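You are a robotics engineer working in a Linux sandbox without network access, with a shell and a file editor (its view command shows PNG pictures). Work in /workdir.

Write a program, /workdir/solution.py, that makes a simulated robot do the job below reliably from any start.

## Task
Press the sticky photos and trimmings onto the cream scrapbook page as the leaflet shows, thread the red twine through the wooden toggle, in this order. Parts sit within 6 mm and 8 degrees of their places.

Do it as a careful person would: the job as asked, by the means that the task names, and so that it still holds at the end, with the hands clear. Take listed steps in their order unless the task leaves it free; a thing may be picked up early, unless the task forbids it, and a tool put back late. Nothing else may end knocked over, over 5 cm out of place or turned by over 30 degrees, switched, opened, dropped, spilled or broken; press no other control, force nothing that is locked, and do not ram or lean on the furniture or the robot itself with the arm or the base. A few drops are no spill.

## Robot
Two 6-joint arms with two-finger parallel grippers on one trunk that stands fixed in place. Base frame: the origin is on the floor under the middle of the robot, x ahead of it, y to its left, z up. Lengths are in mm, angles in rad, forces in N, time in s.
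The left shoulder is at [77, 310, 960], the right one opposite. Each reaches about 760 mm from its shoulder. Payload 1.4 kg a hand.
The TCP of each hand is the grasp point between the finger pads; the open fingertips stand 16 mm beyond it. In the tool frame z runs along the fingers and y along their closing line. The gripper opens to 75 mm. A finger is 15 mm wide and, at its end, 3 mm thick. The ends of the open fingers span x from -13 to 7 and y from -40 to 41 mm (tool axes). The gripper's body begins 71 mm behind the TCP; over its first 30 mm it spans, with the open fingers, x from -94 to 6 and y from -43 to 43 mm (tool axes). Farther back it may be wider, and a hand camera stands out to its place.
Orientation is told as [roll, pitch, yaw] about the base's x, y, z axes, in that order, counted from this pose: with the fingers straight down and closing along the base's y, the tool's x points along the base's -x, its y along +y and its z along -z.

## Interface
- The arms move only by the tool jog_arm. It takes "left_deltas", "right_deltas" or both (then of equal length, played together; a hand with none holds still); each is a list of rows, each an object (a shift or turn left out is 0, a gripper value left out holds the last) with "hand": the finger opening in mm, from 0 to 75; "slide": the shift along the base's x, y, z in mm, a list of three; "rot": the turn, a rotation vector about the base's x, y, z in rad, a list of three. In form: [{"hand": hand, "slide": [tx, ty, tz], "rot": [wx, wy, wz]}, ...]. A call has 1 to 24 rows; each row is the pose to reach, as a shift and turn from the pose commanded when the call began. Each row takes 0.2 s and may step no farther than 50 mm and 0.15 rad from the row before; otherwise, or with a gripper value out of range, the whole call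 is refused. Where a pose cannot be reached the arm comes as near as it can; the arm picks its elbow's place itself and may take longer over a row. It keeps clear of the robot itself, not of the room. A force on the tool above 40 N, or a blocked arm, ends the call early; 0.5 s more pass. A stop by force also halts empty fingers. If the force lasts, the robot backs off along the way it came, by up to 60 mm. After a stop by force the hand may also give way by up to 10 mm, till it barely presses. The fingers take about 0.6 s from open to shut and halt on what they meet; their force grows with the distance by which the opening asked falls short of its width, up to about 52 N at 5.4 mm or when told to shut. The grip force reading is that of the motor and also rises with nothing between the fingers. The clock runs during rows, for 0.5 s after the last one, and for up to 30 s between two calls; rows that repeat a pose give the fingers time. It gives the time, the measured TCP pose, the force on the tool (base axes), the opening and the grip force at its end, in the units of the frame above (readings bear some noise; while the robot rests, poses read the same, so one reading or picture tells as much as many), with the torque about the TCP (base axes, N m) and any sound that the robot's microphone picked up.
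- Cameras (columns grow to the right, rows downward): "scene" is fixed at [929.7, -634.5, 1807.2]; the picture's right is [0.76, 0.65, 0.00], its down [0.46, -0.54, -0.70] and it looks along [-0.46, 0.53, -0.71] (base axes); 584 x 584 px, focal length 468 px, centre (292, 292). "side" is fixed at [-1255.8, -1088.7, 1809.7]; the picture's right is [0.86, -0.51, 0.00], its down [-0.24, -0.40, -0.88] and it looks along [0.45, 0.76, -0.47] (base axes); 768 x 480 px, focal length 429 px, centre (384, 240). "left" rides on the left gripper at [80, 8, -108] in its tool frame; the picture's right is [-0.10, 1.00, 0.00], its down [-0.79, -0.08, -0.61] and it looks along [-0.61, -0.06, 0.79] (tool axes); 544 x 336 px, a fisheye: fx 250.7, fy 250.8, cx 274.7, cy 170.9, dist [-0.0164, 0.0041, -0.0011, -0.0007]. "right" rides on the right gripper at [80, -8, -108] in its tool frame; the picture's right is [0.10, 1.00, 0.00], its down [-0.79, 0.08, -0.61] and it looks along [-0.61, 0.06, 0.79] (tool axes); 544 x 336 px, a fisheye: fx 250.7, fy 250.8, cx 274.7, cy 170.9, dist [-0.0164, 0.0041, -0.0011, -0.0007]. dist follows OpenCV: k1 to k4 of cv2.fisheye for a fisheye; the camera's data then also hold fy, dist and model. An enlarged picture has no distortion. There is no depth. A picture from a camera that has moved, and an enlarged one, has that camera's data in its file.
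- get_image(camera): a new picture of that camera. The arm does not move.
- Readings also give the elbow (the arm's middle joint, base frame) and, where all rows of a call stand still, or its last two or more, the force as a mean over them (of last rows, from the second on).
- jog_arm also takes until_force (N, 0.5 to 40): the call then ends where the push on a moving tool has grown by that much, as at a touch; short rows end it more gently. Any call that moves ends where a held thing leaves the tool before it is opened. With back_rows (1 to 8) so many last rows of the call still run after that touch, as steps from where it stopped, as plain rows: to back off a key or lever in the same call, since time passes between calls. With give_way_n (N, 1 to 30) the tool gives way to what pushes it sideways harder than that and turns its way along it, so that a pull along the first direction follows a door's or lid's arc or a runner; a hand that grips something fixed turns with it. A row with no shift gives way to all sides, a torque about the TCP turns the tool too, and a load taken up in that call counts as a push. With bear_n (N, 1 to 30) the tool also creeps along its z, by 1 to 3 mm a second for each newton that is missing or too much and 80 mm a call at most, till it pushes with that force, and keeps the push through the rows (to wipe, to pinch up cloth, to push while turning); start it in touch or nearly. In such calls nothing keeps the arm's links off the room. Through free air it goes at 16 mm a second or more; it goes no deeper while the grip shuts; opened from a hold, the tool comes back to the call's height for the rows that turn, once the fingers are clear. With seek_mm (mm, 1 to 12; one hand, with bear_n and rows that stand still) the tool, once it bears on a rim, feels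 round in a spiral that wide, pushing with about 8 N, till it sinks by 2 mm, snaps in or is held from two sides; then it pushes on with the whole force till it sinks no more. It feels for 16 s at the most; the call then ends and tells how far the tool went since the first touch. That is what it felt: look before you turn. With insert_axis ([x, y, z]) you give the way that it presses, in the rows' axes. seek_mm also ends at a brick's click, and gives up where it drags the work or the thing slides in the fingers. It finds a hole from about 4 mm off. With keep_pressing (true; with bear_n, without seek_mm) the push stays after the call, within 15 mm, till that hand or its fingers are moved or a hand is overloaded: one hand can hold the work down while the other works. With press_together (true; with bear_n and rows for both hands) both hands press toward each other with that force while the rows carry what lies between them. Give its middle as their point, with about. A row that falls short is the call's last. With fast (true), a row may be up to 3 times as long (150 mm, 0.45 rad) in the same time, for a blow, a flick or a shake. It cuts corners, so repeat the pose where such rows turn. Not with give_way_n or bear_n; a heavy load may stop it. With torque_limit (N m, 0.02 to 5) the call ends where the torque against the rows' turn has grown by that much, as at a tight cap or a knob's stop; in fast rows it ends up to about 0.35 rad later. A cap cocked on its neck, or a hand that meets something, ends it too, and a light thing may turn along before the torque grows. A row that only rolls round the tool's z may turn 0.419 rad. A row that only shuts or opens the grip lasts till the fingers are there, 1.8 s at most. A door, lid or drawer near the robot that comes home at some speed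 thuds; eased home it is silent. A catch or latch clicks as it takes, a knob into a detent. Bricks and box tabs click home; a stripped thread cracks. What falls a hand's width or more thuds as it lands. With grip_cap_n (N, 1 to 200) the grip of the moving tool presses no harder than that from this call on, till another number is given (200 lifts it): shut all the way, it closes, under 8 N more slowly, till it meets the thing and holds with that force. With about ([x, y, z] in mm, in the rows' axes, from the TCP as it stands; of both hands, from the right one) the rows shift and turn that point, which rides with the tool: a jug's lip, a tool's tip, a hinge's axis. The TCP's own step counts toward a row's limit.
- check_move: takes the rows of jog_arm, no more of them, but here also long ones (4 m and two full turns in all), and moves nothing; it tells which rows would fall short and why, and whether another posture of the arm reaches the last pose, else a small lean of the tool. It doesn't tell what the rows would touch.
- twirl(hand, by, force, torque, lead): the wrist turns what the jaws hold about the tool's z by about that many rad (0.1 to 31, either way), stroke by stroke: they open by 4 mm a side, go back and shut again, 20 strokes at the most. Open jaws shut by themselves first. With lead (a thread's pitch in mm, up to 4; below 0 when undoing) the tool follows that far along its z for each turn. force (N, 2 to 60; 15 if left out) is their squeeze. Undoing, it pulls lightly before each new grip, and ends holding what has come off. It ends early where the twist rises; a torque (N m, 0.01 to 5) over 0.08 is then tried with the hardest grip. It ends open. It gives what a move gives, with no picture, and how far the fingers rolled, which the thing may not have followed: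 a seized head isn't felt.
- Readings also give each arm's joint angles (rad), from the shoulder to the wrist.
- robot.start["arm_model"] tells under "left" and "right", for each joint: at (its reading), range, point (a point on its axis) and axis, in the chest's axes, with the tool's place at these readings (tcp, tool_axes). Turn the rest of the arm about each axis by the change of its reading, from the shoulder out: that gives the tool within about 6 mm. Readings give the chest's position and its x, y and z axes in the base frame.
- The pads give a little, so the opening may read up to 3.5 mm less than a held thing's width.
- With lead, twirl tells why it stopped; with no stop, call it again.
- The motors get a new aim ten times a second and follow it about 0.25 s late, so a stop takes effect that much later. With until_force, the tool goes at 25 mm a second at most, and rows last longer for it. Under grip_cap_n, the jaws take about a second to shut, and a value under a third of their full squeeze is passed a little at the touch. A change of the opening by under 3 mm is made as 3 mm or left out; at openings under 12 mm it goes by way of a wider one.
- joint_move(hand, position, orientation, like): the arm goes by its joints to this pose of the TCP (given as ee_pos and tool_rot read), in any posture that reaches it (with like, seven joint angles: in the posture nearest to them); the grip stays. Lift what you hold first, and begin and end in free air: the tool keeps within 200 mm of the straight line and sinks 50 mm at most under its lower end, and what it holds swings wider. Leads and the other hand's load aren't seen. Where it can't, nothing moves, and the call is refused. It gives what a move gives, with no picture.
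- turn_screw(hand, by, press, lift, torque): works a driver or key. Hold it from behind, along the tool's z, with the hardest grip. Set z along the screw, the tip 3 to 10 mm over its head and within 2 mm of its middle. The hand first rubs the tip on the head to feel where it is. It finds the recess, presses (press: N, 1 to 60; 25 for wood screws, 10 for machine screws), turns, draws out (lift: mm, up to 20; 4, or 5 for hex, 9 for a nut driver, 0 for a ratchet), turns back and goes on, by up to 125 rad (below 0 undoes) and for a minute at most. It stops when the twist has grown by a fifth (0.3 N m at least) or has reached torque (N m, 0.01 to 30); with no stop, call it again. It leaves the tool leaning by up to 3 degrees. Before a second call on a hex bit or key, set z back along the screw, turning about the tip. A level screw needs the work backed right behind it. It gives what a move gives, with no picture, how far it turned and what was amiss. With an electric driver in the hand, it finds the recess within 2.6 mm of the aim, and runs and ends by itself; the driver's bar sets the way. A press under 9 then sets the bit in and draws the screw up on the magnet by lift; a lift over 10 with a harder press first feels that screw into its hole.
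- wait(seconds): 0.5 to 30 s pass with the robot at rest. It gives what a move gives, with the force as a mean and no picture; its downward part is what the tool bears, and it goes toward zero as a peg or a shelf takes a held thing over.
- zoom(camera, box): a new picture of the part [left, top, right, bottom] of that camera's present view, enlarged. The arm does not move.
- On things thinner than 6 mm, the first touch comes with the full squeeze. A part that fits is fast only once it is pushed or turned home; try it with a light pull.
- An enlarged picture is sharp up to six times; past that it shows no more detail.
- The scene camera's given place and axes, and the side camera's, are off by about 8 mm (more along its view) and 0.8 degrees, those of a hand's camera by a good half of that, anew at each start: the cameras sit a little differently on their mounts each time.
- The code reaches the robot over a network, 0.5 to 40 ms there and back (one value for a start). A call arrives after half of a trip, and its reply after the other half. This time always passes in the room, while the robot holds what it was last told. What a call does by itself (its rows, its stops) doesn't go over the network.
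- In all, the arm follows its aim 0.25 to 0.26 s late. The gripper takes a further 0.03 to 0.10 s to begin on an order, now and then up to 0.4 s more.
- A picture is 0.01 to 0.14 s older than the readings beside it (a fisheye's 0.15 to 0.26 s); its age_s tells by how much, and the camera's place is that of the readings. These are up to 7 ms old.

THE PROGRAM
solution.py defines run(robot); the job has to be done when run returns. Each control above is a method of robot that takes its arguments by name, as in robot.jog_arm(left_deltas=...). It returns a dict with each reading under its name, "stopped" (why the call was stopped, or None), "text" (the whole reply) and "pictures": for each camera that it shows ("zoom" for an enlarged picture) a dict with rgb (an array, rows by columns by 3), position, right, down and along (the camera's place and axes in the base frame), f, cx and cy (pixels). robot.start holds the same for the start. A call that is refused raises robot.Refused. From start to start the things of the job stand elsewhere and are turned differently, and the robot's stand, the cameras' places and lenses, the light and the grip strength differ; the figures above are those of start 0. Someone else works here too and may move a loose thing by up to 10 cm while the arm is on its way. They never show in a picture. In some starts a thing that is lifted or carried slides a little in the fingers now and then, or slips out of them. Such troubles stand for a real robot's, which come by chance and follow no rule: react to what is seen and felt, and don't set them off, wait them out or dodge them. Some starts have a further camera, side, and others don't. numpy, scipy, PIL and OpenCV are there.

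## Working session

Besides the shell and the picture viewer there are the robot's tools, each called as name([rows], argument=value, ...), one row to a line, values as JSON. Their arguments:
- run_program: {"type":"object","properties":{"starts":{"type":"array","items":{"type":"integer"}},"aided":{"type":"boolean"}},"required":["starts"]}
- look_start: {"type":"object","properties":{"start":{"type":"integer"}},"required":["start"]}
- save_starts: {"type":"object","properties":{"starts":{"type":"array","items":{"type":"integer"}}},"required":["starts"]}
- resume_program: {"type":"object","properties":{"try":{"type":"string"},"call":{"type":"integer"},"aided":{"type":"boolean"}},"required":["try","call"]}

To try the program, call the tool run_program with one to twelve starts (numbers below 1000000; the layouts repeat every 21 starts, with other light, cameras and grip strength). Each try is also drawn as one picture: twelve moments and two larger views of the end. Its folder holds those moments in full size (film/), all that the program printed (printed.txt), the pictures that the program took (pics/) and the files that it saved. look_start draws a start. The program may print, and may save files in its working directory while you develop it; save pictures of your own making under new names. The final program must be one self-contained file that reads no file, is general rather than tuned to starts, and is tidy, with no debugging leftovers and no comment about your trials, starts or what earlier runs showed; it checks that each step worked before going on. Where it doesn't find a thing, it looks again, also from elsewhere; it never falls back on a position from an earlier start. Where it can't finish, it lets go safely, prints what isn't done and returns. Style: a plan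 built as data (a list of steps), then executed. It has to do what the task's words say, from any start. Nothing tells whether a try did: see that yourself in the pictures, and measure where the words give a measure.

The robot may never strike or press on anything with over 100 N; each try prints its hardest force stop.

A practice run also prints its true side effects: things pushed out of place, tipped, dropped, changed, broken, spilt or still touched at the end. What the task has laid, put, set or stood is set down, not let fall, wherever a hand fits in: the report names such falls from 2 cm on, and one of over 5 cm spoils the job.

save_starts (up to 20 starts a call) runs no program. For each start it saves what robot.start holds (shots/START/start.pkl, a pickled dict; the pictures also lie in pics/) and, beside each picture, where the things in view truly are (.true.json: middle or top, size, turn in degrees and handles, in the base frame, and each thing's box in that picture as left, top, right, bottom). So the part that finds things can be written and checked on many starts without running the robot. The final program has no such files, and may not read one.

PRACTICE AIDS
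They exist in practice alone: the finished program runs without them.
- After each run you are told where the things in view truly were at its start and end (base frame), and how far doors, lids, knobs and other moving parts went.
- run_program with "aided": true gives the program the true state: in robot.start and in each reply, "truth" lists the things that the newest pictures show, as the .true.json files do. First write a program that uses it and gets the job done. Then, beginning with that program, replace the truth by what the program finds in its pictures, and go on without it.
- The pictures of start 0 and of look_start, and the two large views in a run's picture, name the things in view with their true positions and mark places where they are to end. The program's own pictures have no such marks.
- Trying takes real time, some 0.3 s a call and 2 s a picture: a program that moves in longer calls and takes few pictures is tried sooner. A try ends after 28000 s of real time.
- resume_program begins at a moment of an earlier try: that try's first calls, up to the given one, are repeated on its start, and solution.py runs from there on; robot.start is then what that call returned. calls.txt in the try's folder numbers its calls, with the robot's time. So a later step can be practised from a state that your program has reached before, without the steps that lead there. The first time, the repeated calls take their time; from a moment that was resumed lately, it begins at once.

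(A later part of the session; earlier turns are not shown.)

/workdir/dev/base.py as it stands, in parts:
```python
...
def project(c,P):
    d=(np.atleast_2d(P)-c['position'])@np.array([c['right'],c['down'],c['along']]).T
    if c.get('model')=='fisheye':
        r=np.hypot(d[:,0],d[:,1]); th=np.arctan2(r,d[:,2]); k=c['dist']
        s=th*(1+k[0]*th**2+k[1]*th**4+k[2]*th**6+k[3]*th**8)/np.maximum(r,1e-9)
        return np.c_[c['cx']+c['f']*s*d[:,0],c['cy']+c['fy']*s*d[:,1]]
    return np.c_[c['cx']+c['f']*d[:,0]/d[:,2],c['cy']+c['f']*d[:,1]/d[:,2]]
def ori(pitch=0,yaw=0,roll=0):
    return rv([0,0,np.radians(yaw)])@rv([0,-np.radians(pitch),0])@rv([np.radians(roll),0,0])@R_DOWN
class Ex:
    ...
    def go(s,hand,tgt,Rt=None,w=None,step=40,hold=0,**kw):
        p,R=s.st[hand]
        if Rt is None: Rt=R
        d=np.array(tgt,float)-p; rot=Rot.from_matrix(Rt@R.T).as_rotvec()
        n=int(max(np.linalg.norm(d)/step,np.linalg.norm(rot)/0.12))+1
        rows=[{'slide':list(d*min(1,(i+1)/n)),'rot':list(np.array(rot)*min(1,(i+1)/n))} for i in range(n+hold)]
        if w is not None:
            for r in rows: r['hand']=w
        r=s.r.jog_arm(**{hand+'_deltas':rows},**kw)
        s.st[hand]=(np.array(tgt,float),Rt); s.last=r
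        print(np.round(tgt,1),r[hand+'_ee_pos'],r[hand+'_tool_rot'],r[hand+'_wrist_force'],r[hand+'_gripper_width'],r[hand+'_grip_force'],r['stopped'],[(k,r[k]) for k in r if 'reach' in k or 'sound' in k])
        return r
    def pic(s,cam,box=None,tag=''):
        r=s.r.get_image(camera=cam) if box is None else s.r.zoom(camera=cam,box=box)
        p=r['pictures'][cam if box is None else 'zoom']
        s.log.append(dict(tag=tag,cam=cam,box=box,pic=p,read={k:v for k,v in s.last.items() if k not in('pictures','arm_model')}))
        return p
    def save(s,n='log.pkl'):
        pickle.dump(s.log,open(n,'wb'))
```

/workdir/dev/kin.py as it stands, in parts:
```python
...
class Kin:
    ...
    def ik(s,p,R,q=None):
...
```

```bash
cd /workdir; cat > dev/fitpage.py <<'EOF'
import numpy as np,cv2
from scipy.ndimage import map_coordinates,gaussian_filter
from scipy.optimize import least_squares
m=cv2.imread('pics/mos756.png').astype(float)
g=gaussian_filter(m.mean(-1),1)
def at(g,P): return map_coordinates(g,[(175-P[...,0])*4,(540-P[...,1])*4],order=1)
def conv(pts): return np.array([[(639.3-r)/4.018,(637-c)/4.018] for c,r in pts])
polys={'wheel':[(137,426),(362,402),(398,740),(173,763)],'pier':[(523.5,381),(751,381),(751,720),(523.5,720)],'light':[(912,402),(1137,426),(1102,763),(877,740)],
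'banner':[(315,140),(958,140),(923,213),(958,286.5),(315,286.5),(351,213)],
'star':[(1103,103),(1139,163),(1207,179),(1162,233),(1168,302),(1103,275),(1038,302),(1044,233),(998,179),(1067,163)],
'tag':[(848,867),(1109,903),(1154,958),(1142,1041),(1085,1080),(823,1043)],
'toggle':[(227,923),(342,923),(342,998),(227,998)],
'ticket':[(561,815),(748,841),(764,862),(752,945),(731,962),(544,936),(527,913),(539,831)]}
for n,p in polys.items():
    V=conv(p); lines=[]
    for a,b in zip(V,np.roll(V,-1,0)):
        t=(b-a)/np.linalg.norm(b-a); nn=np.array([-t[1],t[0]])
        S=a+np.linspace(.2,.8,30)[:,None]*(b-a); o=np.arange(-1.5,1.5,.02)
        v=at(g,S[:,None]+o[None,:,None]*nn); Q=S+o[v.argmin(1)][:,None]*nn
        c=Q.mean(0); u=np.linalg.svd(Q-c)[2][1]; lines.append((u,u@c))
    W=[np.linalg.solve([lines[i-1][0],lines[i][0]],[lines[i-1][1],lines[i][1]]) for i in range(len(V))]
    print(n,np.round(W,1).tolist(),np.round(np.mean(W,0),2))
# heart and circle
for n,c,R in(('circle',(-112,0),20),('heart',(108,117),32)):
    out=[]
    for a in np.radians(np.arange(0,360,15 if n=='heart' else 90)):
        o=np.arange(8,R if n=='circle' else (28 if 130<np.degrees(a)<230 else 24),.02);d=np.array([np.cos(a),np.sin(a)])
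        v=at(g,np.array(c)+o[:,None]*d); out.append(np.round(np.array(c)+o[v.argmin()]*d,1).tolist())
    print(n,out)
o=np.arange(130,170,.5)
for d,t in(((1,0),(0,1)),((-1,0),(0,1)),((0,1),(1,0)),((0,-1),(1,0))):
    P=o[:,None,None]*np.array(d)+np.linspace(-90,90,100)[None,:,None]*np.array(t)
    v=np.median(at(m[...,1],P),1); dv=np.diff(v); print(d,[(o[i]+.25,int(dv[i])) for i in np.where(abs(dv)>8)[0]])
# heart part
m=cv2.imread('pics/mos769.png').astype(float)
for n,c,ch in(('heart',(40,-305),2),('star',(-5,-215),2),('tag',(-90,-300),2),('ticket',(115,-310),2),('banner',(5,270),0)):
    k=(m[...,ch]>(150 if ch==2 else 85)).astype(np.uint8); k=cv2.morphologyEx(k,cv2.MORPH_OPEN,np.ones((3,3)))
    cs,_=cv2.findContours(k,cv2.RETR_EXTERNAL,cv2.CHAIN_APPROX_NONE)
    cc=[q for q in cs if cv2.pointPolygonTest(q,((540-c[1])*4.,(175-c[0])*4.),False)>0][0]
    q=cv2.approxPolyDP(cc,1.8,True)[:,0]
    print(n,[(round(175-r/4-c[0],1),round(540-cl/4-c[1],1)) for cl,r in q.tolist()])
EOF
python3 dev/fitpage.py | sed 's/np.float64//g'
cat > dev/e2.py <<'EOF'
def run(robot):
    e=Ex(robot); s=robot.start
    T={t['name']:t for t in s['truth']}
    tg=np.array(T['wooden toggle']['centre'])
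    page=tg+[75,-220,-16]
    K={h:Kin(s,h) for h in('left','right')}
    def visit(h,x,y,z,yaw,pitch=0,w=None):
        for pt in range(pitch,41,5):
            R=ori(pt,yaw); p=page+[x,y,z]-16*R[:,2]
            q,er,mar=K[h].ik(p,R,np.array([0,1.,1.,1.,1.57,0]))
            if er<.3 and mar.min()>.06 and q[2]>.25: break
        else: return
        e.go(h,p,R,w=w,hold=2); e.pic(h,tag=f'{x} {y} {z} {yaw} {pt}')
    h='right'
    for a in [(0,0,170,0,0),(0,-60,100,0,0),(0,0,50,0,10),(-60,-80,50,0,0),(80,-100,50,0,0),(80,-215,55,0,0),(-5,-215,55,0,0),(40,-305,55,0,0),(-90,-300,55,0,0),(-90,-300,55,45,0),(-90,-300,55,90,0),(-80,-80,55,85,0),(100,-40,55,90,0),(0,0,60,45,15),(100,110,55,15,0),(0,100,55,30,0),(0,200,65,45,0),(-60,0,55,0,20),(-60,0,55,0,35),(-60,-100,55,-45,0),(-60,-100,55,-80,0),(-30,-100,60,0,0)]:
        visit(h,*a)
    for w in (75,40,0):
        visit(h,-20,-30,50,0,0,w); e.pic(h,[190,90,360,260],tag='fing')
        c=s['pictures']['scene']; u=project(c,e.last['right_ee_pos'])[0]
        if w!=40: e.pic('scene',[int(u[0])-30,int(u[1])-35,int(u[0])+30,int(u[1])+25],tag='scene')
    e.go(h,[300,-400,950],ori(),w=75)
    h='left'
    for a in [(0,150,170,0,0),(0,80,120,0,0),(0,80,55,0,0),(-70,80,55,0,0),(-75,220,65,0,0),(-75,310,55,0,0),(5,270,55,-45,0),(5,270,55,-90,0),(-20,0,55,-45,0),(80,215,55,0,0),(80,310,55,0,0),(80,480,45,0,0),(80,480,45,0,20),(-20,60,55,0,0)]:
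        visit(h,*a)
    for w in (75,40,0):
        visit(h,-20,30,50,0,0,w); e.pic(h,[190,90,360,260],tag='fing')
    e.save()
EOF
cat dev/kin.py dev/base.py dev/e2.py | sed 's/^        print(np.round(tgt/        if QUIET<1: print(np.round(tgt/' > solution.py; echo "QUIET=1" >> solution.py
```

```text
wheel [[53.3, 124.8], [59.2, 68.6], [-24.9, 59.8], [-30.8, 115.8]] [14.18 92.26]
pier [[64.5, 28.5], [64.5, -28.0], [-20.0, -28.0], [-20.1, 28.5]] [22.23  0.26]
light [[59.1, -68.1], [53.4, -124.1], [-30.8, -115.3], [-24.9, -59.3]] [ 14.19 -91.72]
banner [[124.5, 80.2], [124.5, -79.6], [106.2, -70.9], [88.0, -79.6], [88.0, 80.2], [106.2, 71.5]] [106.24   0.28]
star [[133.5, -115.7], [118.7, -124.6], [114.7, -141.6], [101.5, -130.3], [84.2, -131.8], [91.0, -115.7], [84.2, -99.7], [101.6, -101.0], [114.7, -89.8], [118.7, -106.8]] [ 106.27 -115.69]
tag [[-56.4, -52.0], [-65.6, -117.1], [-79.0, -128.1], [-99.9, -125.1], [-109.7, -110.9], [-100.5, -45.8]] [-85.19 -96.49]
toggle [[-70.7, 102.5], [-70.7, 74.0], [-89.2, 74.0], [-89.3, 102.5]] [-80.    88.25]
ticket [[-43.8, 18.0], [-49.8, -25.2], [-56.6, -31.0], [-74.9, -28.4], [-79.9, -21.0], [-73.9, 22.3], [-65.9, 27.3], [-50.0, 25.0]] [-61.86  -1.62]
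circle [[-96.8, 0.0], [-112.0, 15.5], [-127.2, 0.0], [-112.0, -15.0]]
heart [[122.2, 117.0], [119.5, 120.1], [122.5, 125.4], [122.1, 131.1], [119.1, 136.2], [114.0, 139.3], [108.0, 139.2], [102.8, 136.2], [99.3, 132.1], [96.8, 128.2], [94.7, 124.6], [92.7, 121.1], [90.0, 117.0], [85.0, 110.8], [92.8, 108.3], [96.7, 105.7], [100.1, 103.2], [103.6, 100.7], [108.0, 98.0], [113.6, 96.0], [119.7, 96.8], [124.5, 100.5], [127.0, 106.0], [126.2, 112.1]]
(1, 0) [((135.75), -16), ((138.25), 10), ((138.75), -155), ((143.25), 57), ((143.75), 19), ((144.75), -35), ((145.25), -37), ((152.25), 35), ((152.75), -73), ((153.75), 9), ((163.75), -28), ((164.25), 43), ((164.75), 19), ((165.25), 14), ((166.25), -33), ((166.75), -17), ((168.75), -15)]
(-1, 0) [((130.25), -93), ((130.75), 57), ((131.25), 45), ((131.75), -10), ((135.75), -13), ((137.75), 14), ((138.25), -40), ((138.75), -102), ((145.25), 18), ((145.75), 33), ((146.25), 30), ((146.75), -83), ((151.75), 12), ((152.25), -13), ((152.75), -30), ((153.25), 15), ((160.75), -8), ((161.75), 72), ((162.25), 23), ((162.75), -12)]
(0, 1) [((139.75), -14), ((142.75), -115), ((143.25), -13), ((152.25), 15), ((152.75), -44), ((159.25), 19), ((159.75), 16), ((160.25), -26)]
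(0, -1) [((139.25), -13), ((141.75), 19), ((142.25), -117), ((142.75), -45), ((143.25), 11), ((151.75), 10), ((152.25), -45), ((158.25), 31), ((159.25), -28)]
heart [(17.2, 14.2), (15.2, 17.8), (11.8, 20.5), (8.5, 21.2), (3.5, 20.5), (-0.8, 18.0), (-3.2, 15.5), (-8.2, 15.5), (-8.2, 10.2), (-15.2, 2.8), (-18.8, 0.8), (-19.0, 0.0), (-15.2, -2.0), (-4.5, -13.8), (0.5, -18.0), (3.0, -19.5), (7.0, -20.5), (12.0, -19.5), (15.5, -16.5), (17.0, -14.0), (17.8, -8.5), (16.5, -4.8), (14.5, -2.2), (9.8, 0.5), (13.8, 2.5), (16.8, 6.0), (17.8, 9.0)]
star [(24.8, 0.5), (11.5, 8.5), (8.0, 23.5), (5.8, 22.2), (-4.2, 13.5), (-19.8, 14.8), (-13.8, 0.5), (-19.8, -14.2), (-4.0, -13.0), (8.0, -23.0), (11.5, -8.0), (23.2, -1.0)]
tag [(20.8, 38.2), (-20.8, 38.0), (-20.5, -26.0), (-10.0, -37.5), (10.2, -37.5), (21.0, -25.8), (21.2, 34.5)]
ticket [(9.8, 27.2), (-9.0, 27.2), (-10.0, 24.8), (-13.5, 22.8), (-13.8, -21.8), (-11.2, -22.8), (-9.5, -24.5), (-9.0, -26.5), (9.5, -26.5), (11.0, -23.2), (14.2, -21.8), (14.2, 23.0), (11.0, 24.2)]
banner [(149.0, 127.5), (-147.8, 127.8), (-148.0, -19.0), (-147.5, -19.0), (-147.2, -17.2), (-147.5, -1.5), (-147.0, -1.0), (-98.5, -1.2), (-98.5, -20.2), (-99.0, -20.8), (-117.2, -20.8), (-117.5, -19.0), (-118.0, -19.0), (-118.2, -20.8), (-147.0, -20.8), (-148.0, -19.5), (-147.8, -50.8), (-147.2, -50.8), (-147.5, -41.2), (-146.8, -40.5), (-138.0, -40.5), (-137.8, -41.0), (-137.0, -40.5), (-99.2, -40.5), (-99.2, -40.0), (-117.5, -39.8), (-147.0, -40.0), (-147.5, -34.2), (-147.0, -21.2), (-98.8, -21.2), (-98.5, -41.2), (-97.5, -40.5), (-98.0, -39.5), (-97.5, -21.2), (-67.8, -21.2), (-67.8, -20.8), (-78.0, -20.5), (-97.5, -20.8), (-98.0, -19.2), (-98.0, -1.5), (-97.5, -1.0), (-68.8, -1.0), (-68.5, -1.5), (-67.8, -1.0), (-49.2, -1.0), (-49.0, -20.5), (-67.2, -20.8), (-67.2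, -21.2), (-49.2, -21.2), (-49.0, -38.2), (-48.5, -38.2), (-48.2, -35.2), (-48.5, -21.8), (-48.0, -21.2), (-21.5, -21.2), (-21.5, -20.8), (-48.2, -20.5), (-48.2, -1.2), (-30.0, -1.0), (-30.0, -0.5), (-48.5, -0.2), (-48.5, 38.0), (-48.0, 38.5), (-28.2, 38.5), (-28.2, 39.0), (-48.0, 39.0), (-48.5, 39.5), (-48.5, 75.5), (-48.0, 78.0), (-17.2, 78.0), (-16.8, 76.0), (-16.8, 1.2), (-17.2, -0.5), (-16.8, -1.5), (-16.8, -20.2), (-17.2, -20.8), (-16.8, -21.8), (-16.8, -77.5), (-2.8, -71.2), (0.2, -69.0), (0.5, -70.0), (17.0, -77.5), (17.2, 78.5), (15.8, 78.5), (16.0, 77.8), (0.5, 70.2), (-15.2, 77.2), (-15.5, 78.0), (-10.2, 78.0), (-10.2, 78.5), (-48.0, 78.5), (-48.5, 79.0), (-48.5, 117.2), (-0.2, 117.5), (0.2, 117.0), (0.0, 102.2), (0.8, 101.8), (0.5, 115.2), (1.0, 117.5), (49.2, 117.5), (49.5, 109.5), (50.2, 110.5), (50.0, 117.0), (50.5, 117.5), (98.8, 117.5), (99.0, 78.8), (79.2, 78.5), (79.2, 78.0), (98.8, 78.0), (99.0, 75.0), (99.5, 75.0), (100.0, 78.0), (148.0, 78.0), (148.5, 77.5), (148.5, -20.5), (140.0, -20.8), (140.0, -21.2), (148.5, -21.5), (148.5, -79.2), (148.0, -80.0), (148.5, -80.2), (148.5, -105.2), (149.0, -105.2)]
```

run_program(starts=[2,0], aided=true)

```text
start 2: the program ran to its end; ended at 84 s after 93 calls; force stops 0; side effects: none; picture: runs/008_start2/film.png
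truly, at the start (base frame, mm): big wheel photo middle [545.0, 95.0, 766.0], turned -90.0 degrees; pier photo middle [545.0, -335.0, 766.0], turned -90.0 degrees; lighthouse photo middle [545.0, 190.0, 766.0], turned -90.0 degrees; title banner middle [450.0, 150.0, 766.0], turned -90.0 degrees; journaling tag middle [355.0, -420.0, 766.0], turned -90.0 degrees; fair ticket middle [560.0, -430.0, 766.0], turned -90.0 degrees; pink heart middle [484.0, -425.0, 766.0], turned -90.0 degrees; yellow star middle [442.0, -335.0, 766.0], turned -90.0 degrees; stitched green button middle [355.0, -325.0, 766.0], turned -90.0 degrees; stitched blue button middle [370.0, 190.0, 766.0], turned -90.0 degrees; wooden toggle middle [370.0, 100.0, 772.0], turned -90.0 degrees; red twine middle [562.0, 362.0, 745.0]; scrapbook page middle [445.0, -120.0, 755.0], turned -90.0 degrees; black project board middle [445.0, -120.0, 751.0], turned -90.0 degrees
truly, at the end (base frame, mm): big wheel photo middle [545.0, 95.0, 766.0], turned -90.0 degrees; pier photo middle [545.0, -335.0, 766.0], turned -90.0 degrees; lighthouse photo middle [545.0, 190.0, 766.0], turned -90.0 degrees; title banner middle [450.0, 150.0, 766.0], turned -90.0 degrees; journaling tag middle [355.0, -420.0, 766.0], turned -90.0 degrees; fair ticket middle [560.0, -430.0, 766.0], turned -90.0 degrees; pink heart middle [484.0, -425.0, 766.0], turned -90.0 degrees; yellow star middle [442.0, -335.0, 766.0], turned -90.0 degrees; stitched green button middle [355.0, -325.0, 766.0], turned -90.0 degrees; stitched blue button middle [370.0, 190.0, 766.0], turned -90.0 degrees; wooden toggle middle [370.0, 100.0, 772.0], turned -90.0 degrees; red twine middle [562.0, 362.0, 745.0]; scrapbook page middle [445.0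, -120.0, 755.0], turned -90.0 degrees; black project board middle [445.0, -120.0, 751.0], turned -90.0 degrees; page leaflet middle [748.0, -67.0, 873.0], turned -95.0 degrees

start 0: the program ran to its end; ended at 82 s after 91 calls; force stops 0; side effects: none; picture: runs/008_start0/film.png
truly, at the start (base frame, mm): big wheel photo middle [595.0, 95.0, 766.0], turned -90.0 degrees; pier photo middle [595.0, -335.0, 766.0], turned -90.0 degrees; lighthouse photo middle [595.0, 190.0, 766.0], turned -90.0 degrees; title banner middle [500.0, 150.0, 766.0], turned -90.0 degrees; journaling tag middle [405.0, -420.0, 766.0], turned -90.0 degrees; fair ticket middle [610.0, -430.0, 766.0], turned -90.0 degrees; pink heart middle [534.0, -425.0, 766.0], turned -90.0 degrees; yellow star middle [493.0, -335.0, 766.0], turned -90.0 degrees; stitched green button middle [405.0, -325.0, 766.0], turned -90.0 degrees; stitched blue button middle [420.0, 190.0, 766.0], turned -90.0 degrees; wooden toggle middle [420.0, 100.0, 772.0], turned -90.0 degrees; red twine middle [612.0, 362.0, 745.0]
truly, at the end (base frame, mm): big wheel photo middle [595.0, 95.0, 766.0], turned -90.0 degrees; pier photo middle [595.0, -335.0, 766.0], turned -90.0 degrees; lighthouse photo middle [595.0, 190.0, 766.0], turned -90.0 degrees; title banner middle [500.0, 150.0, 766.0], turned -90.0 degrees; journaling tag middle [405.0, -420.0, 766.0], turned -90.0 degrees; fair ticket middle [610.0, -430.0, 766.0], turned -90.0 degrees; pink heart middle [534.0, -425.0, 766.0], turned -90.0 degrees; yellow star middle [493.0, -335.0, 766.0], turned -90.0 degrees; stitched green button middle [405.0, -325.0, 766.0], turned -90.0 degrees; stitched blue button middle [420.0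, 190.0, 766.0], turned -90.0 degrees; wooden toggle middle [420.0, 100.0, 772.0], turned -90.0 degrees; red twine middle [612.0, 362.0, 745.0]; scrapbook page middle [495.0, -120.0, 755.0], turned -90.0 degrees; black project board middle [495.0, -120.0, 751.0], turned -90.0 degrees; page leaflet middle [889.0, 4.0, 873.0], turned -99.0 degrees
```

```bash
cd /workdir; python3 - <<'EOF'
import pickle,cv2,numpy as np
L=pickle.load(open('runs/008_start0/log.pkl','rb'))
print([(i,l['cam'][0],l['tag']) for i,l in enumerate(L)])
f=[l['pic']['rgb'] for l in L if l['tag']=='fing'][:3]
s=[cv2.resize(l['pic']['rgb'],(544,544)) for l in L if l['tag']=='scene']
L2=pickle.load(open('runs/008_start2/log.pkl','rb'))
s+=[cv2.resize(l['pic']['rgb'],(544,544)) for l in L2 if l['tag']=='scene'][:1]
raw=[L[i]['pic']['rgb'] for i in (2,6,14)]
cv2.imwrite('pics/m.png',np.vstack([np.hstack(f),np.hstack(s),np.hstack(raw)])[...,::-1])
EOF
```

```text
[(0, 'r', '0 0 170 0 10'), (1, 'r', '0 -60 100 0 0'), (2, 'r', '0 0 50 0 10'), (3, 'r', '-60 -80 50 0 0'), (4, 'r', '80 -100 50 0 10'), (5, 'r', '80 -215 55 0 10'), (6, 'r', '-5 -215 55 0 0'), (7, 'r', '40 -305 55 0 5'), (8, 'r', '-90 -300 55 0 0'), (9, 'r', '-90 -300 55 45 0'), (10, 'r', '-90 -300 55 90 0'), (11, 'r', '-80 -80 55 85 0'), (12, 'r', '0 0 60 45 15'), (13, 'r', '100 110 55 15 30'), (14, 'r', '0 100 55 30 10'), (15, 'r', '0 200 65 45 25'), (16, 'r', '-60 0 55 0 20'), (17, 'r', '-60 0 55 0 35'), (18, 'r', '-60 -100 55 -45 0'), (19, 'r', '-60 -100 55 -80 0'), (20, 'r', '-30 -100 60 0 0'), (21, 'r', '-20 -30 50 0 0'), (22, 'r', 'fing'), (23, 's', 'scene'), (24, 'r', '-20 -30 50 0 0'), (25, 'r', 'fing'), (26, 'r', '-20 -30 50 0 0'), (27, 'r', 'fing'), (28, 's', 'scene'), (29, 'l', '0 150 170 0 20'), (30, 'l', '0 80 120 0 25'), (31, 'l',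 '0 80 55 0 20'), (32, 'l', '-70 80 55 0 5'), (33, 'l', '-75 220 65 0 0'), (34, 'l', '-75 310 55 0 0'), (35, 'l', '5 270 55 -45 0'), (36, 'l', '5 270 55 -90 0'), (37, 'l', '-20 0 55 -45 25'), (38, 'l', '80 215 55 0 20'), (39, 'l', '80 310 55 0 15'), (40, 'l', '80 480 45 0 10'), (41, 'l', '80 480 45 0 20'), (42, 'l', '-20 60 55 0 20'), (43, 'l', '-20 30 50 0 25'), (44, 'l', 'fing'), (45, 'l', '-20 30 50 0 25'), (46, 'l', 'fing'), (47, 'l', '-20 30 50 0 25'), (48, 'l', 'fing')]
```

View /workdir/pics/m.png

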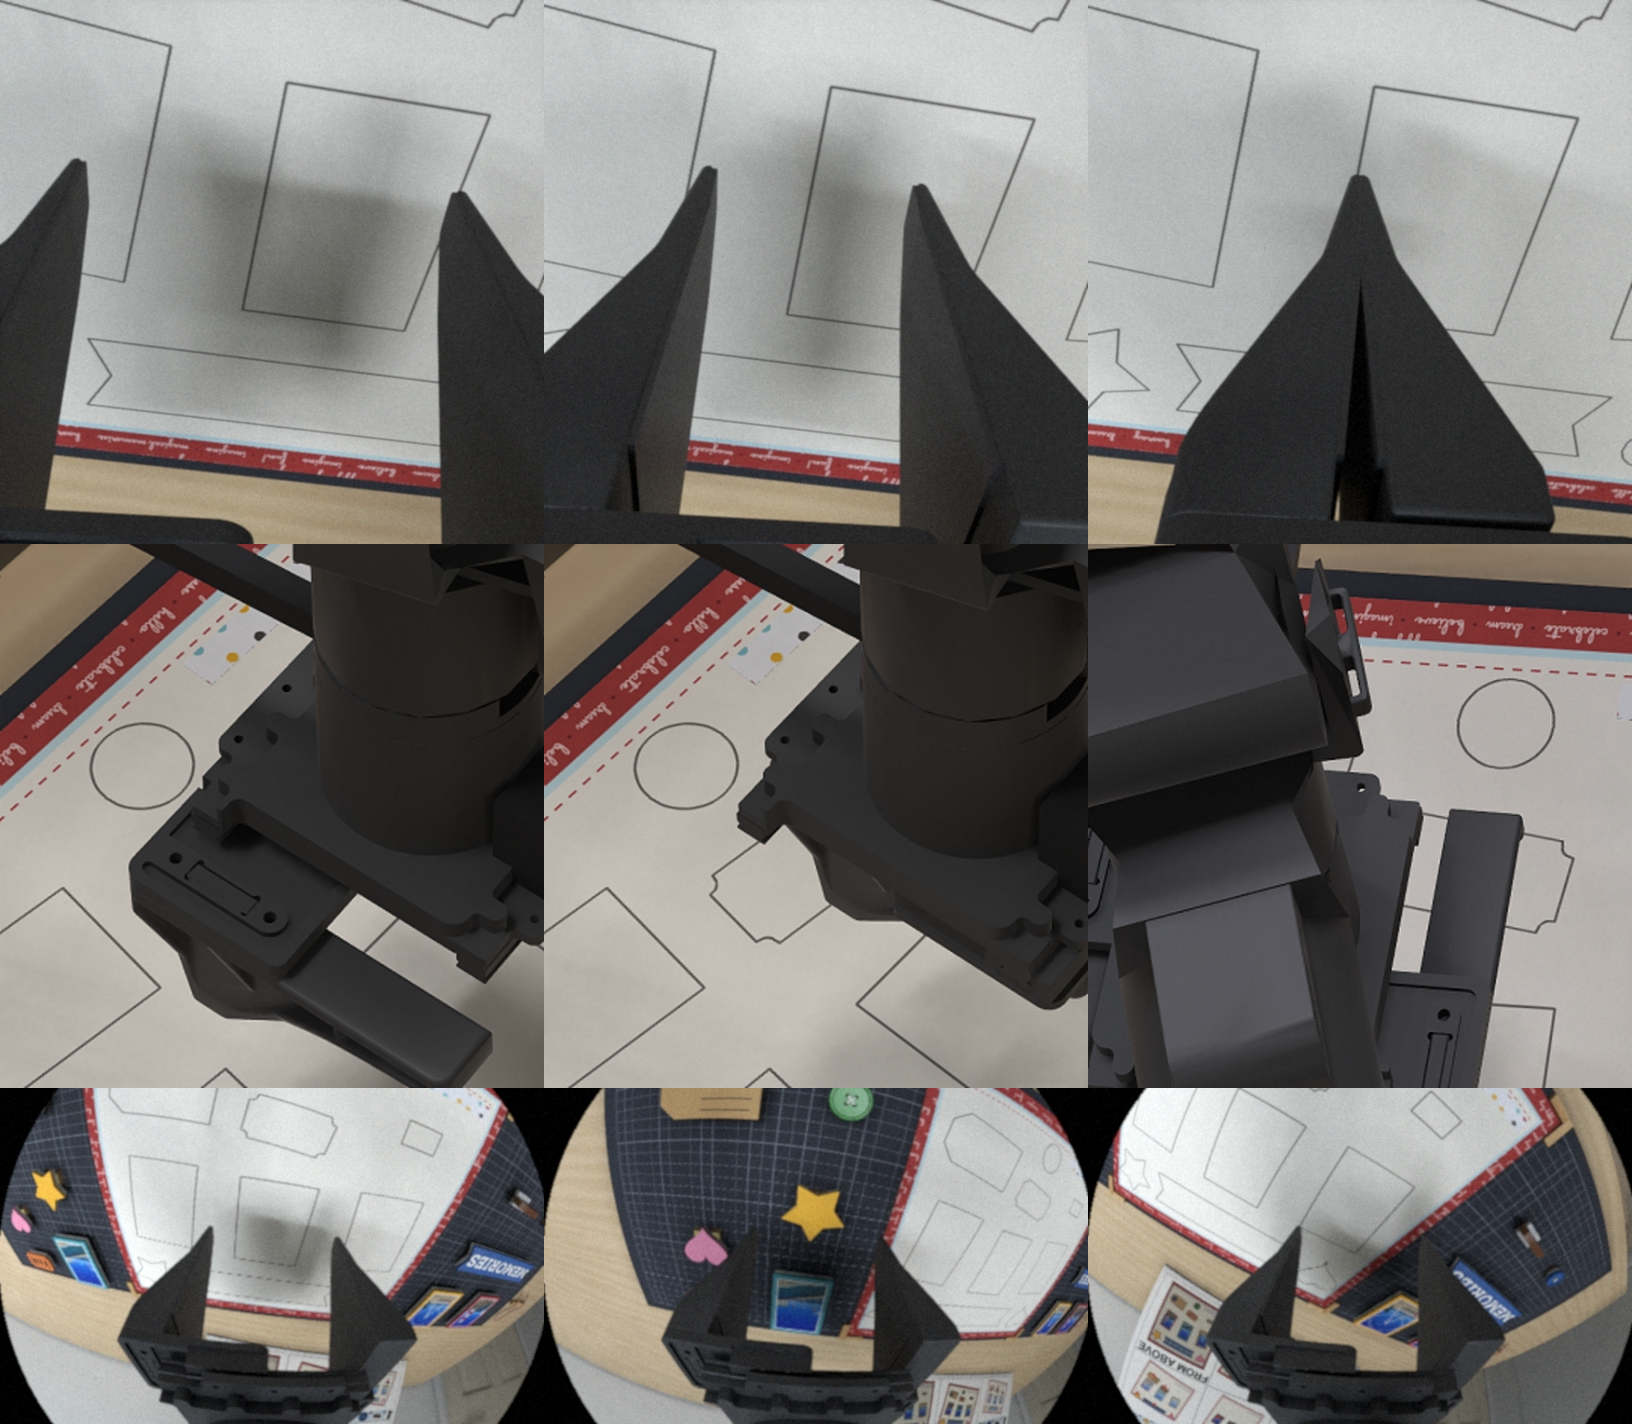

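```bash
cd /workdir; cat > dev/vis.py <<'EOF'
import numpy as np, cv2
from scipy.spatial.transform import Rotation as Rot
from scipy.ndimage import map_coordinates
R_DOWN=np.diag([-1.,1.,-1.])
def rv(v): return Rot.from_rotvec(v).as_matrix()
def logR(R): return Rot.from_matrix(R).as_rotvec()
def frame(R=np.eye(3),p=(0,0,0)):
    T=np.eye(4);T[:3,:3]=R;T[:3,3]=p;return T
inv=np.linalg.inv
def apply(T,P): return np.asarray(P,float)@T[:3,:3].T+T[:3,3]
def flat(x,y,deg=0,z=0): return frame(rv([0,0,np.radians(deg)]),(x,y,z))
def nudge(T,d): return frame(rv(d[3:])@T[:3,:3],T[:3,3]+d[:3])
def gap(A,B): return np.r_[A[:3,3]-B[:3,3],logR(A[:3,:3]@B[:3,:3].T)]
def rect(a,b): return np.array([(a,b),(a,-b),(-a,-b),(-a,b)],float)
def disc(r,n=24):
    a=-np.arange(n)*2*np.pi/n; return r*np.c_[np.cos(a),np.sin(a)]
def heart():
    t=-np.arange(28)*2*np.pi/28
    return 1.3*np.c_[13*np.cos(t)-5*np.cos(2*t)-2*np.cos(3*t)-np.cos(4*t)+2,16*np.sin(t)**3]
SH=dict(photo=rect(41,27),banner=np.array([(17,78),(17,-78),(0,-70),(-17,-78),(-17,78),(0,70)],float),
 tag=np.array([(21,38),(21,-26),(10.5,-38),(-10.5,-38),(-21,-26),(-21,38)],float),
 ticket=np.array([(14,22),(14,-22),(9,-27),(-9,-27),(-14,-22),(-14,22),(-9,27),(9,27)],float),
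 star=disc(1,10)*np.tile([25,14],5)[:,None],heart=heart(),green=disc(14),pad=rect(8,13))
PL=[('photo',14,92,6),('photo',22,0,0),('photo',14,-92,-6),('banner',106,0,0),('tag',-84,-88,-8),('ticket',-62,-2,-8),('star',106,-116,0),('heart',108,116,12),('green',-112,0,0),('pad',-80,88,0)]
def along(V,step,closed=True,minlen=0):
    P=[];N=[]
    for a,b in zip(V,np.roll(V,-1,0) if closed else V[1:]):
        L=np.linalg.norm(b-a)
        if L<=minlen: continue
        n=max(1,int(L/step)); t=(b-a)/L
        P.append(a+(np.arange(n)[:,None]+.5)/n*(b-a)); N.append(np.tile([-t[1],t[0]],(n,1)))
    return np.vstack(P),np.vstack(N)
DARK,LIGHT,STEP=0,1,2
def board_marks():
    out=[]
    def add(P,N,z,kind,rank):
        out.append(np.c_[P,np.full(len(P),z),N,np.zeros(len(P)),np.full(len(P),kind),np.full(len(P),rank)])
    for n,x,y,a in PL:
        P,N=along(SH[n],4); R=rv([0,0,np.radians(a)])[:2,:2]
        add((P+1.2*N)@R.T+(x,y),N@R.T,2,DARK,1)
    P,N=along(rect(138.7,142.4),5); add(P,-N,2,STEP,0)
    P,N=along(rect(163,418),8); k=np.abs(P[:,1])>165; add(P[k],N[k],0,STEP,0)
    for x in range(-150,151,10):
        y=np.arange(165,400,10.); y=np.r_[y,-y]
        add(np.c_[0*y+x,y],np.tile([1,0],(len(y),1)),0,LIGHT,1 if x%50==0 else 2)
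    for y in [s*v for v in range(160,401,10) for s in(1,-1)]:
        x=np.arange(-145,150,10.)
        add(np.c_[x,0*x+y],np.tile([0,1],(len(x),1)),0,LIGHT,1 if y%50==0 else 2)
    return np.vstack(out)
MARKS=board_marks()
class View:
    def __init__(s,pic):
        s.pic=pic; s.rgb=pic['rgb']; s.h,s.w=s.rgb.shape[:2]; s.f=pic['f']
        U,_,Vt=np.linalg.svd(np.array([pic['right'],pic['down'],pic['along']]).T)
        s.told=frame(U@Vt,pic['position']); s.T=s.told.copy()
        s.grey=np.log(cv2.GaussianBlur(s.rgb[...,1].astype(np.float32),(0,0),0.7)+12)
    def pix_cam(s,d):
        c=s.pic
        if c.get('model')=='fisheye':
            r=np.hypot(d[...,0],d[...,1]); th=np.arctan2(r,d[...,2]); k=c['dist']; t2=th*th
            m=th*(1+t2*(k[0]+t2*(k[1]+t2*(k[2]+t2*k[3]))))/np.maximum(r,1e-9)
            m=np.where(th<1.02,m,1e4)
        else: m=1/np.maximum(d[...,2],1e-3)
        return np.stack([c['cx']+c['f']*m*d[...,0],c['cy']+c.get('fy',c['f'])*m*d[...,1]],-1)
    def pix(s,P,T=None):
        T=s.T if T is None else T
        return s.pix_cam((np.asarray(P,float)-T[:3,3])@T[:3,:3])
    def inside(s,uv,m=2): return (uv[...,0]>m)&(uv[...,0]<s.w-1-m)&(uv[...,1]>m)&(uv[...,1]<s.h-1-m)
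def sample(img,uv):
    sh=uv.shape[:-1]; uv=uv.reshape(sh[0],-1,2).astype(np.float32)
    return cv2.remap(img,uv[...,0],uv[...,1],cv2.INTER_LINEAR,borderMode=cv2.BORDER_REPLICATE).reshape(sh+img.shape[2:])
def fit_board(v,T0,sig,mask,stages,dbg=None):
    T=T0.copy(); W0=np.diag(1/np.asarray(sig,float)**2) if np.ndim(sig)==1 else inv(sig)
    for rank,reach in stages:
        M=MARKS[MARKS[:,7]<=rank]
        uv=v.pix(M[:,:3],T); k=v.inside(uv,4); M=M[k]; uv=uv[k]
        k=~mask[uv[:,1].astype(int),uv[:,0].astype(int)]; M=M[k]; uv=uv[k]
        if len(M)<8: continue
        t=v.pix(M[:,:3]+np.cross(M[:,3:6],[0,0,1]),T)-uv; t/=np.linalg.norm(t,axis=1)[:,None]
        n=np.c_[-t[:,1],t[:,0]]; sc=((v.pix(M[:,:3]+M[:,3:6],T)-uv)*n).sum(1); n*=np.sign(sc)[:,None]; sc=np.abs(sc)
        k=(sc<50)&(sc>np.where(M[:,6]==STEP,.12,np.where(M[:,7]==2,.7,.35))); M,uv,t,n,sc=M[k],uv[k],t[k],n[k],sc[k]
        if len(M)<8: continue
        w=2 if v.f<400 else 3
        o=np.arange(-reach-w-1,reach+w+2)
        G=sample(v.grey,uv[:,None,None]+o[None,:,None,None]*n[:,None,None]+np.arange(-3,4,1.5)[None,None,:,None]*t[:,None,None]).mean(2)
        a,c,b=G[:,:-2*w],G[:,w:-w],G[:,2*w:]
        kind=M[:,6:7]
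        S=np.where(kind==STEP,(b-a)/4,np.where(kind==DARK,np.minimum(a,b)-c,(c-np.maximum(a,b))))
        S2=np.where(kind==STEP,np.exp(b)-np.exp(a),np.where(kind==DARK,(a+b)/2-c,c-(a+b)/2))
        o=o[w:-w]
        lim=np.where(M[:,7]==2,np.minimum(reach,4*sc),reach)
        i=np.where(np.abs(o[1:-1])<=lim[:,None],np.where(kind==STEP,S2,S)[:,1:-1],-9).argmax(1)+1; r=np.arange(len(i))
        den=S2[r,i-1]-2*S2[r,i]+S2[r,i+1]
        off=o[i]+np.clip(.5*(S2[r,i-1]-S2[r,i+1])/np.minimum(den,-1e-6),-1,1)
        k=S[r,i]>np.where(M[:,6]==STEP,.06,np.where(M[:,6]==DARK,.02,.04))
        seen=len(M); allM=M
        M,n,q=M[k],n[k],(uv+off[:,None]*n)[k]
        base=np.where(M[:,6]==STEP,.5,1.)
        for it,scale in enumerate(np.geomspace(max(1,reach/2),max(.6,reach/16),6)):
            u=v.pix(M[:,:3],T); e=((q-u)*n).sum(1)
            J=np.stack([((v.pix(M[:,:3],nudge(T,d))-u)*n).sum(1)/d.sum() for d in np.diag([.1]*3+[.001]*3)],1)
            J[np.abs(J).max(1)>1e5]=0
            wt=base/(1+(e/scale)**2)**2/(2*scale)**2
            H=J.T@(J*wt[:,None])
            T=nudge(T,np.linalg.solve(H+W0,J.T@(wt*e)-W0@gap(T,T0)))
        good=np.abs(e)<1.0
    if dbg is not None: dbg.update(q=q,good=good,all=v.pix(allM[:,:3],T),M=M,e=e)
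    return T,H,good.sum(),seen
def hand_mask(v,Tc):
    # Tc: camera in the tool frame
    P=[(x,s*y,z) for s in(1,-1) for x,y,z in((6,44,20),(-14,44,20),(8,85,-40),(-60,85,-60),(10,70,-90),(-90,70,-80))]
    d=(np.array(P,float)-Tc[:3,3])@Tc[:3,:3]
    uv=np.clip(v.pix_cam(d),-3000,3000)
    m=np.zeros((v.h,v.w),np.uint8); cv2.fillConvexPoly(m,cv2.convexHull(uv.astype(np.int32)),1)
    return m>0
def tool_pose(r,h): return frame(Rot.from_euler('xyz',r[h+'_tool_rot']).as_matrix()@R_DOWN,r[h+'_ee_pos'])
EOF
cat > dev/t1.py <<'EOF'
import sys,pickle,time;sys.path.insert(0,'dev')
from vis import *
np.set_printoptions(precision=1,suppress=True,linewidth=150)
res={}
for run,page in(('008_start0',(495,-120)),('008_start2',(445,-120))):
    L=pickle.load(open(f'runs/{run}/log.pkl','rb')); B=flat(*page,0,754)
    ims=[];last={};res[run]=[]
    for i,l in enumerate(L):
        if l['box'] is not None: continue
        h=l['cam']; v=View(l['pic']); Tt=tool_pose(l['read'],h); Tc=inv(Tt)@v.told
        T0=inv(B)@v.told; mask=hand_mask(v,Tc); best=None
        t0=time.time()
        for Ti,st in((T0,[(0,40),(0,16),(1,10),(1,5),(2,3),(2,2)]),(T0@last.get(h,np.eye(4)),[(0,20),(1,10),(1,5),(2,3),(2,2)]),(T0@last.get(h,np.eye(4)),[(1,14),(1,8),(1,5),(2,3),(2,2)])):
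            dbg={}
            T,H,g,n=fit_board(v,Ti,[15,15,15,.1,.1,.1],mask,st,dbg)
            if best is None or g>best[2]: best=(T,H,g,n,dbg)
        T,H,g,n,dbg=best; last[h]=inv(T0)@T
        d=gap(B@T@inv(Tc),Tt); sd=np.sqrt(np.diag(inv(H+1e-9*np.eye(6))))
        if run[-1]=='0': print(i,h[0],l['tag'].ljust(20),g,n,d[:3],np.degrees(d[3:]),'sd',sd[:3].max().round(2),np.degrees(sd[3:]).max().round(2))
        res[run].append(dict(h=h,T=B@T,Tt=Tt,Tc=Tc,q=l['read'][h+'_joint angles'],g=g,n=n,H=H,tag=l['tag']))
        im=cv2.resize(v.rgb,None,fx=1,fy=1).copy(); im[mask]//=2
        for p in dbg['all']: cv2.circle(im,tuple(np.round(p).astype(int)),0,(255,0,0),-1)
        for p in dbg['q'][dbg['good']]: cv2.circle(im,tuple(np.round(p).astype(int)),0,(0,255,0),-1)
        ims.append(im)
    if run[-1]=='0': cv2.imwrite('pics/m.png',np.vstack([np.hstack([ims[j] for j in r]) for r in((0,8,13),(15,17,33))])[...,::-1])
print(time.time()-t0)
pickle.dump(res,open('dev/poses.pkl','wb'))
EOF
python3 dev/t1.py
```

```text
0 r 0 0 170 0 10         864 1041 [-4.9 -1.2  6.1] [-1.5 -0.9  3.1] sd 0.67 0.13
1 r 0 -60 100 0 0        872 1090 [-4.   0.3  6.9] [-1.2 -0.9  3.4] sd 0.53 0.13
2 r 0 0 50 0 10          554 730 [-4.9 -0.8  5.6] [-1.3 -0.7  3.3] sd 0.32 0.12
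3 r -60 -80 50 0 0       704 906 [-2.9 -0.1  7. ] [-1.1 -0.9  3.4] sd 0.34 0.11
4 r 80 -100 50 0 10      660 902 [-5.1  1.6  6.3] [-1.4 -0.5  3.3] sd 0.42 0.13
5 r 80 -215 55 0 10      760 964 [-4.9  0.3  5.5] [-1.3 -0.2  3.1] sd 0.34 0.12
6 r -5 -215 55 0 0       846 1046 [-2.9  1.8  5.9] [-0.8 -0.4  3.4] sd 0.38 0.12
7 r 40 -305 55 0 5       821 1006 [-3.9  2.   6.4] [-0.9 -0.2  3.3] sd 0.44 0.13
8 r -90 -300 55 0 0      646 802 [-3.4  1.7  6.4] [-0.4 -0.2  3.4] sd 0.59 0.18
9 r -90 -300 55 45 0     437 554 [-1.6 -2.8  6.9] [-0.2 -0.4  3.2] sd 1.03 0.3
10 r -90 -300 55 90 0     510 768 [2.  8.3 7.6] [-0.3 -0.1  3.3] sd 0.65 0.19
11 r -80 -80 55 85 0      355 374 [ 2.9 -3.6  8.1] [-0.9 -0.7  3.4] sd 0.76 0.21
12 r 0 0 60 45 15         500 539 [-1.9 -6.   5.9] [-1.7 -1.2  3. ] sd 0.48 0.14
13 r 100 110 55 15 30     407 678 [-6.2 -4.   4.6] [-2.3 -0.8  2.6] sd 0.42 0.15
14 r 0 100 55 30 10       668 746 [-2.1 -4.5  5. ] [-1.6 -1.2  3. ] sd 0.39 0.12
15 r 0 200 65 45 25       690 899 [-2.1 -6.6  2.5] [-2.1 -1.9  2.5] sd 0.36 0.1
16 r -60 0 55 0 20        552 682 [-6.5 -1.   4.8] [-2.  -1.   3.1] sd 0.34 0.11
17 r -60 0 55 0 35        499 615 [-6.8 -2.6  3.4] [-2.6 -0.9  2.4] sd 0.38 0.12
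18 r -60 -100 55 -45 0    568 629 [-4.4  3.4  6.5] [-1.4 -0.8  3.5] sd 0.43 0.12
19 r -60 -100 55 -80 0    319 321 [-3.   5.7  5.9] [-1.3 -0.5  3.6] sd 0.71 0.19
20 r -30 -100 60 0 0      801 1037 [-3.7 -1.6  7.2] [-1.  -0.9  3.1] sd 0.39 0.11
21 r -20 -30 50 0 0       698 901 [-3.2 -1.1  6.8] [-1.1 -1.1  3.3] sd 0.37 0.11
24 r -20 -30 50 0 0       702 903 [-3.3 -1.   6.7] [-1.1 -1.1  3.4] sd 0.36 0.11
26 r -20 -30 50 0 0       701 899 [-3.3 -1.3  6.5] [-1.1 -1.1  3.3] sd 0.36 0.11
29 l 0 150 170 0 20       814 1063 [-3.8 -5.6  3. ] [-1.  -0.4  1.7] sd 0.63 0.13
30 l 0 80 120 0 25        768 1049 [-3.4 -4.9  0.9] [-0.9 -0.3  1.7] sd 0.38 0.1
31 l 0 80 55 0 20         658 848 [-4.3 -6.5  1.5] [-0.8 -0.3  1.5] sd 0.27 0.09
32 l -70 80 55 0 5        734 890 [-0.7 -4.1  1.6] [-0.3 -0.5  2.1] sd 0.31 0.1
33 l -75 220 65 0 0       856 972 [-2.5 -5.9  3.4] [-0.4 -0.6  2. ] sd 0.41 0.12
34 l -75 310 55 0 0       701 812 [-2.8 -6.3  3.8] [-0.5 -0.8  2. ] sd 0.5 0.15
35 l 5 270 55 -45 0       784 1044 [-5.6 -1.1  3.4] [-0.7 -0.8  2.2] sd 0.45 0.12
36 l 5 270 55 -90 0       614 843 [-7.4  4.3  2.9] [-0.8 -0.5  2.2] sd 0.44 0.14
37 l -20 0 55 -45 25      544 607 [-6.5  0.4  0.4] [-0.7  0.2  1.5] sd 0.36 0.1
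38 l 80 215 55 0 20       624 962 [-3.8 -5.4  3.5] [-1.2 -0.4  1.5] sd 0.38 0.13
39 l 80 310 55 0 15       511 838 [-3.3 -5.4  3.3] [-1.  -0.6  1.7] sd 0.43 0.15
40 l 80 480 45 0 10       279 499 [-1.5 -4.5  4.9] [-1.1 -1.4  2.1] sd 0.93 0.23
41 l 80 480 45 0 20       244 431 [-4.1 -6.9  4.4] [-1.2 -0.9  1.7] sd 0.85 0.22
42 l -20 60 55 0 20       630 793 [-3.3 -5.2  1.1] [-0.8 -0.3  1.7] sd 0.26 0.09
43 l -20 30 50 0 25       551 653 [-2.1 -4.5  0.4] [-0.9 -0.3  1.7] sd 0.26 0.1
45 l -20 30 50 0 25       538 630 [-2.5 -3.8 -0.6] [-0.8 -0.1  1.7] sd 0.26 0.1
47 l -20 30 50 0 25       538 631 [-2.6 -3.9 -0.4] [-0.8 -0.2  1.7] sd 0.26 0.1
0.09345483779907227
```

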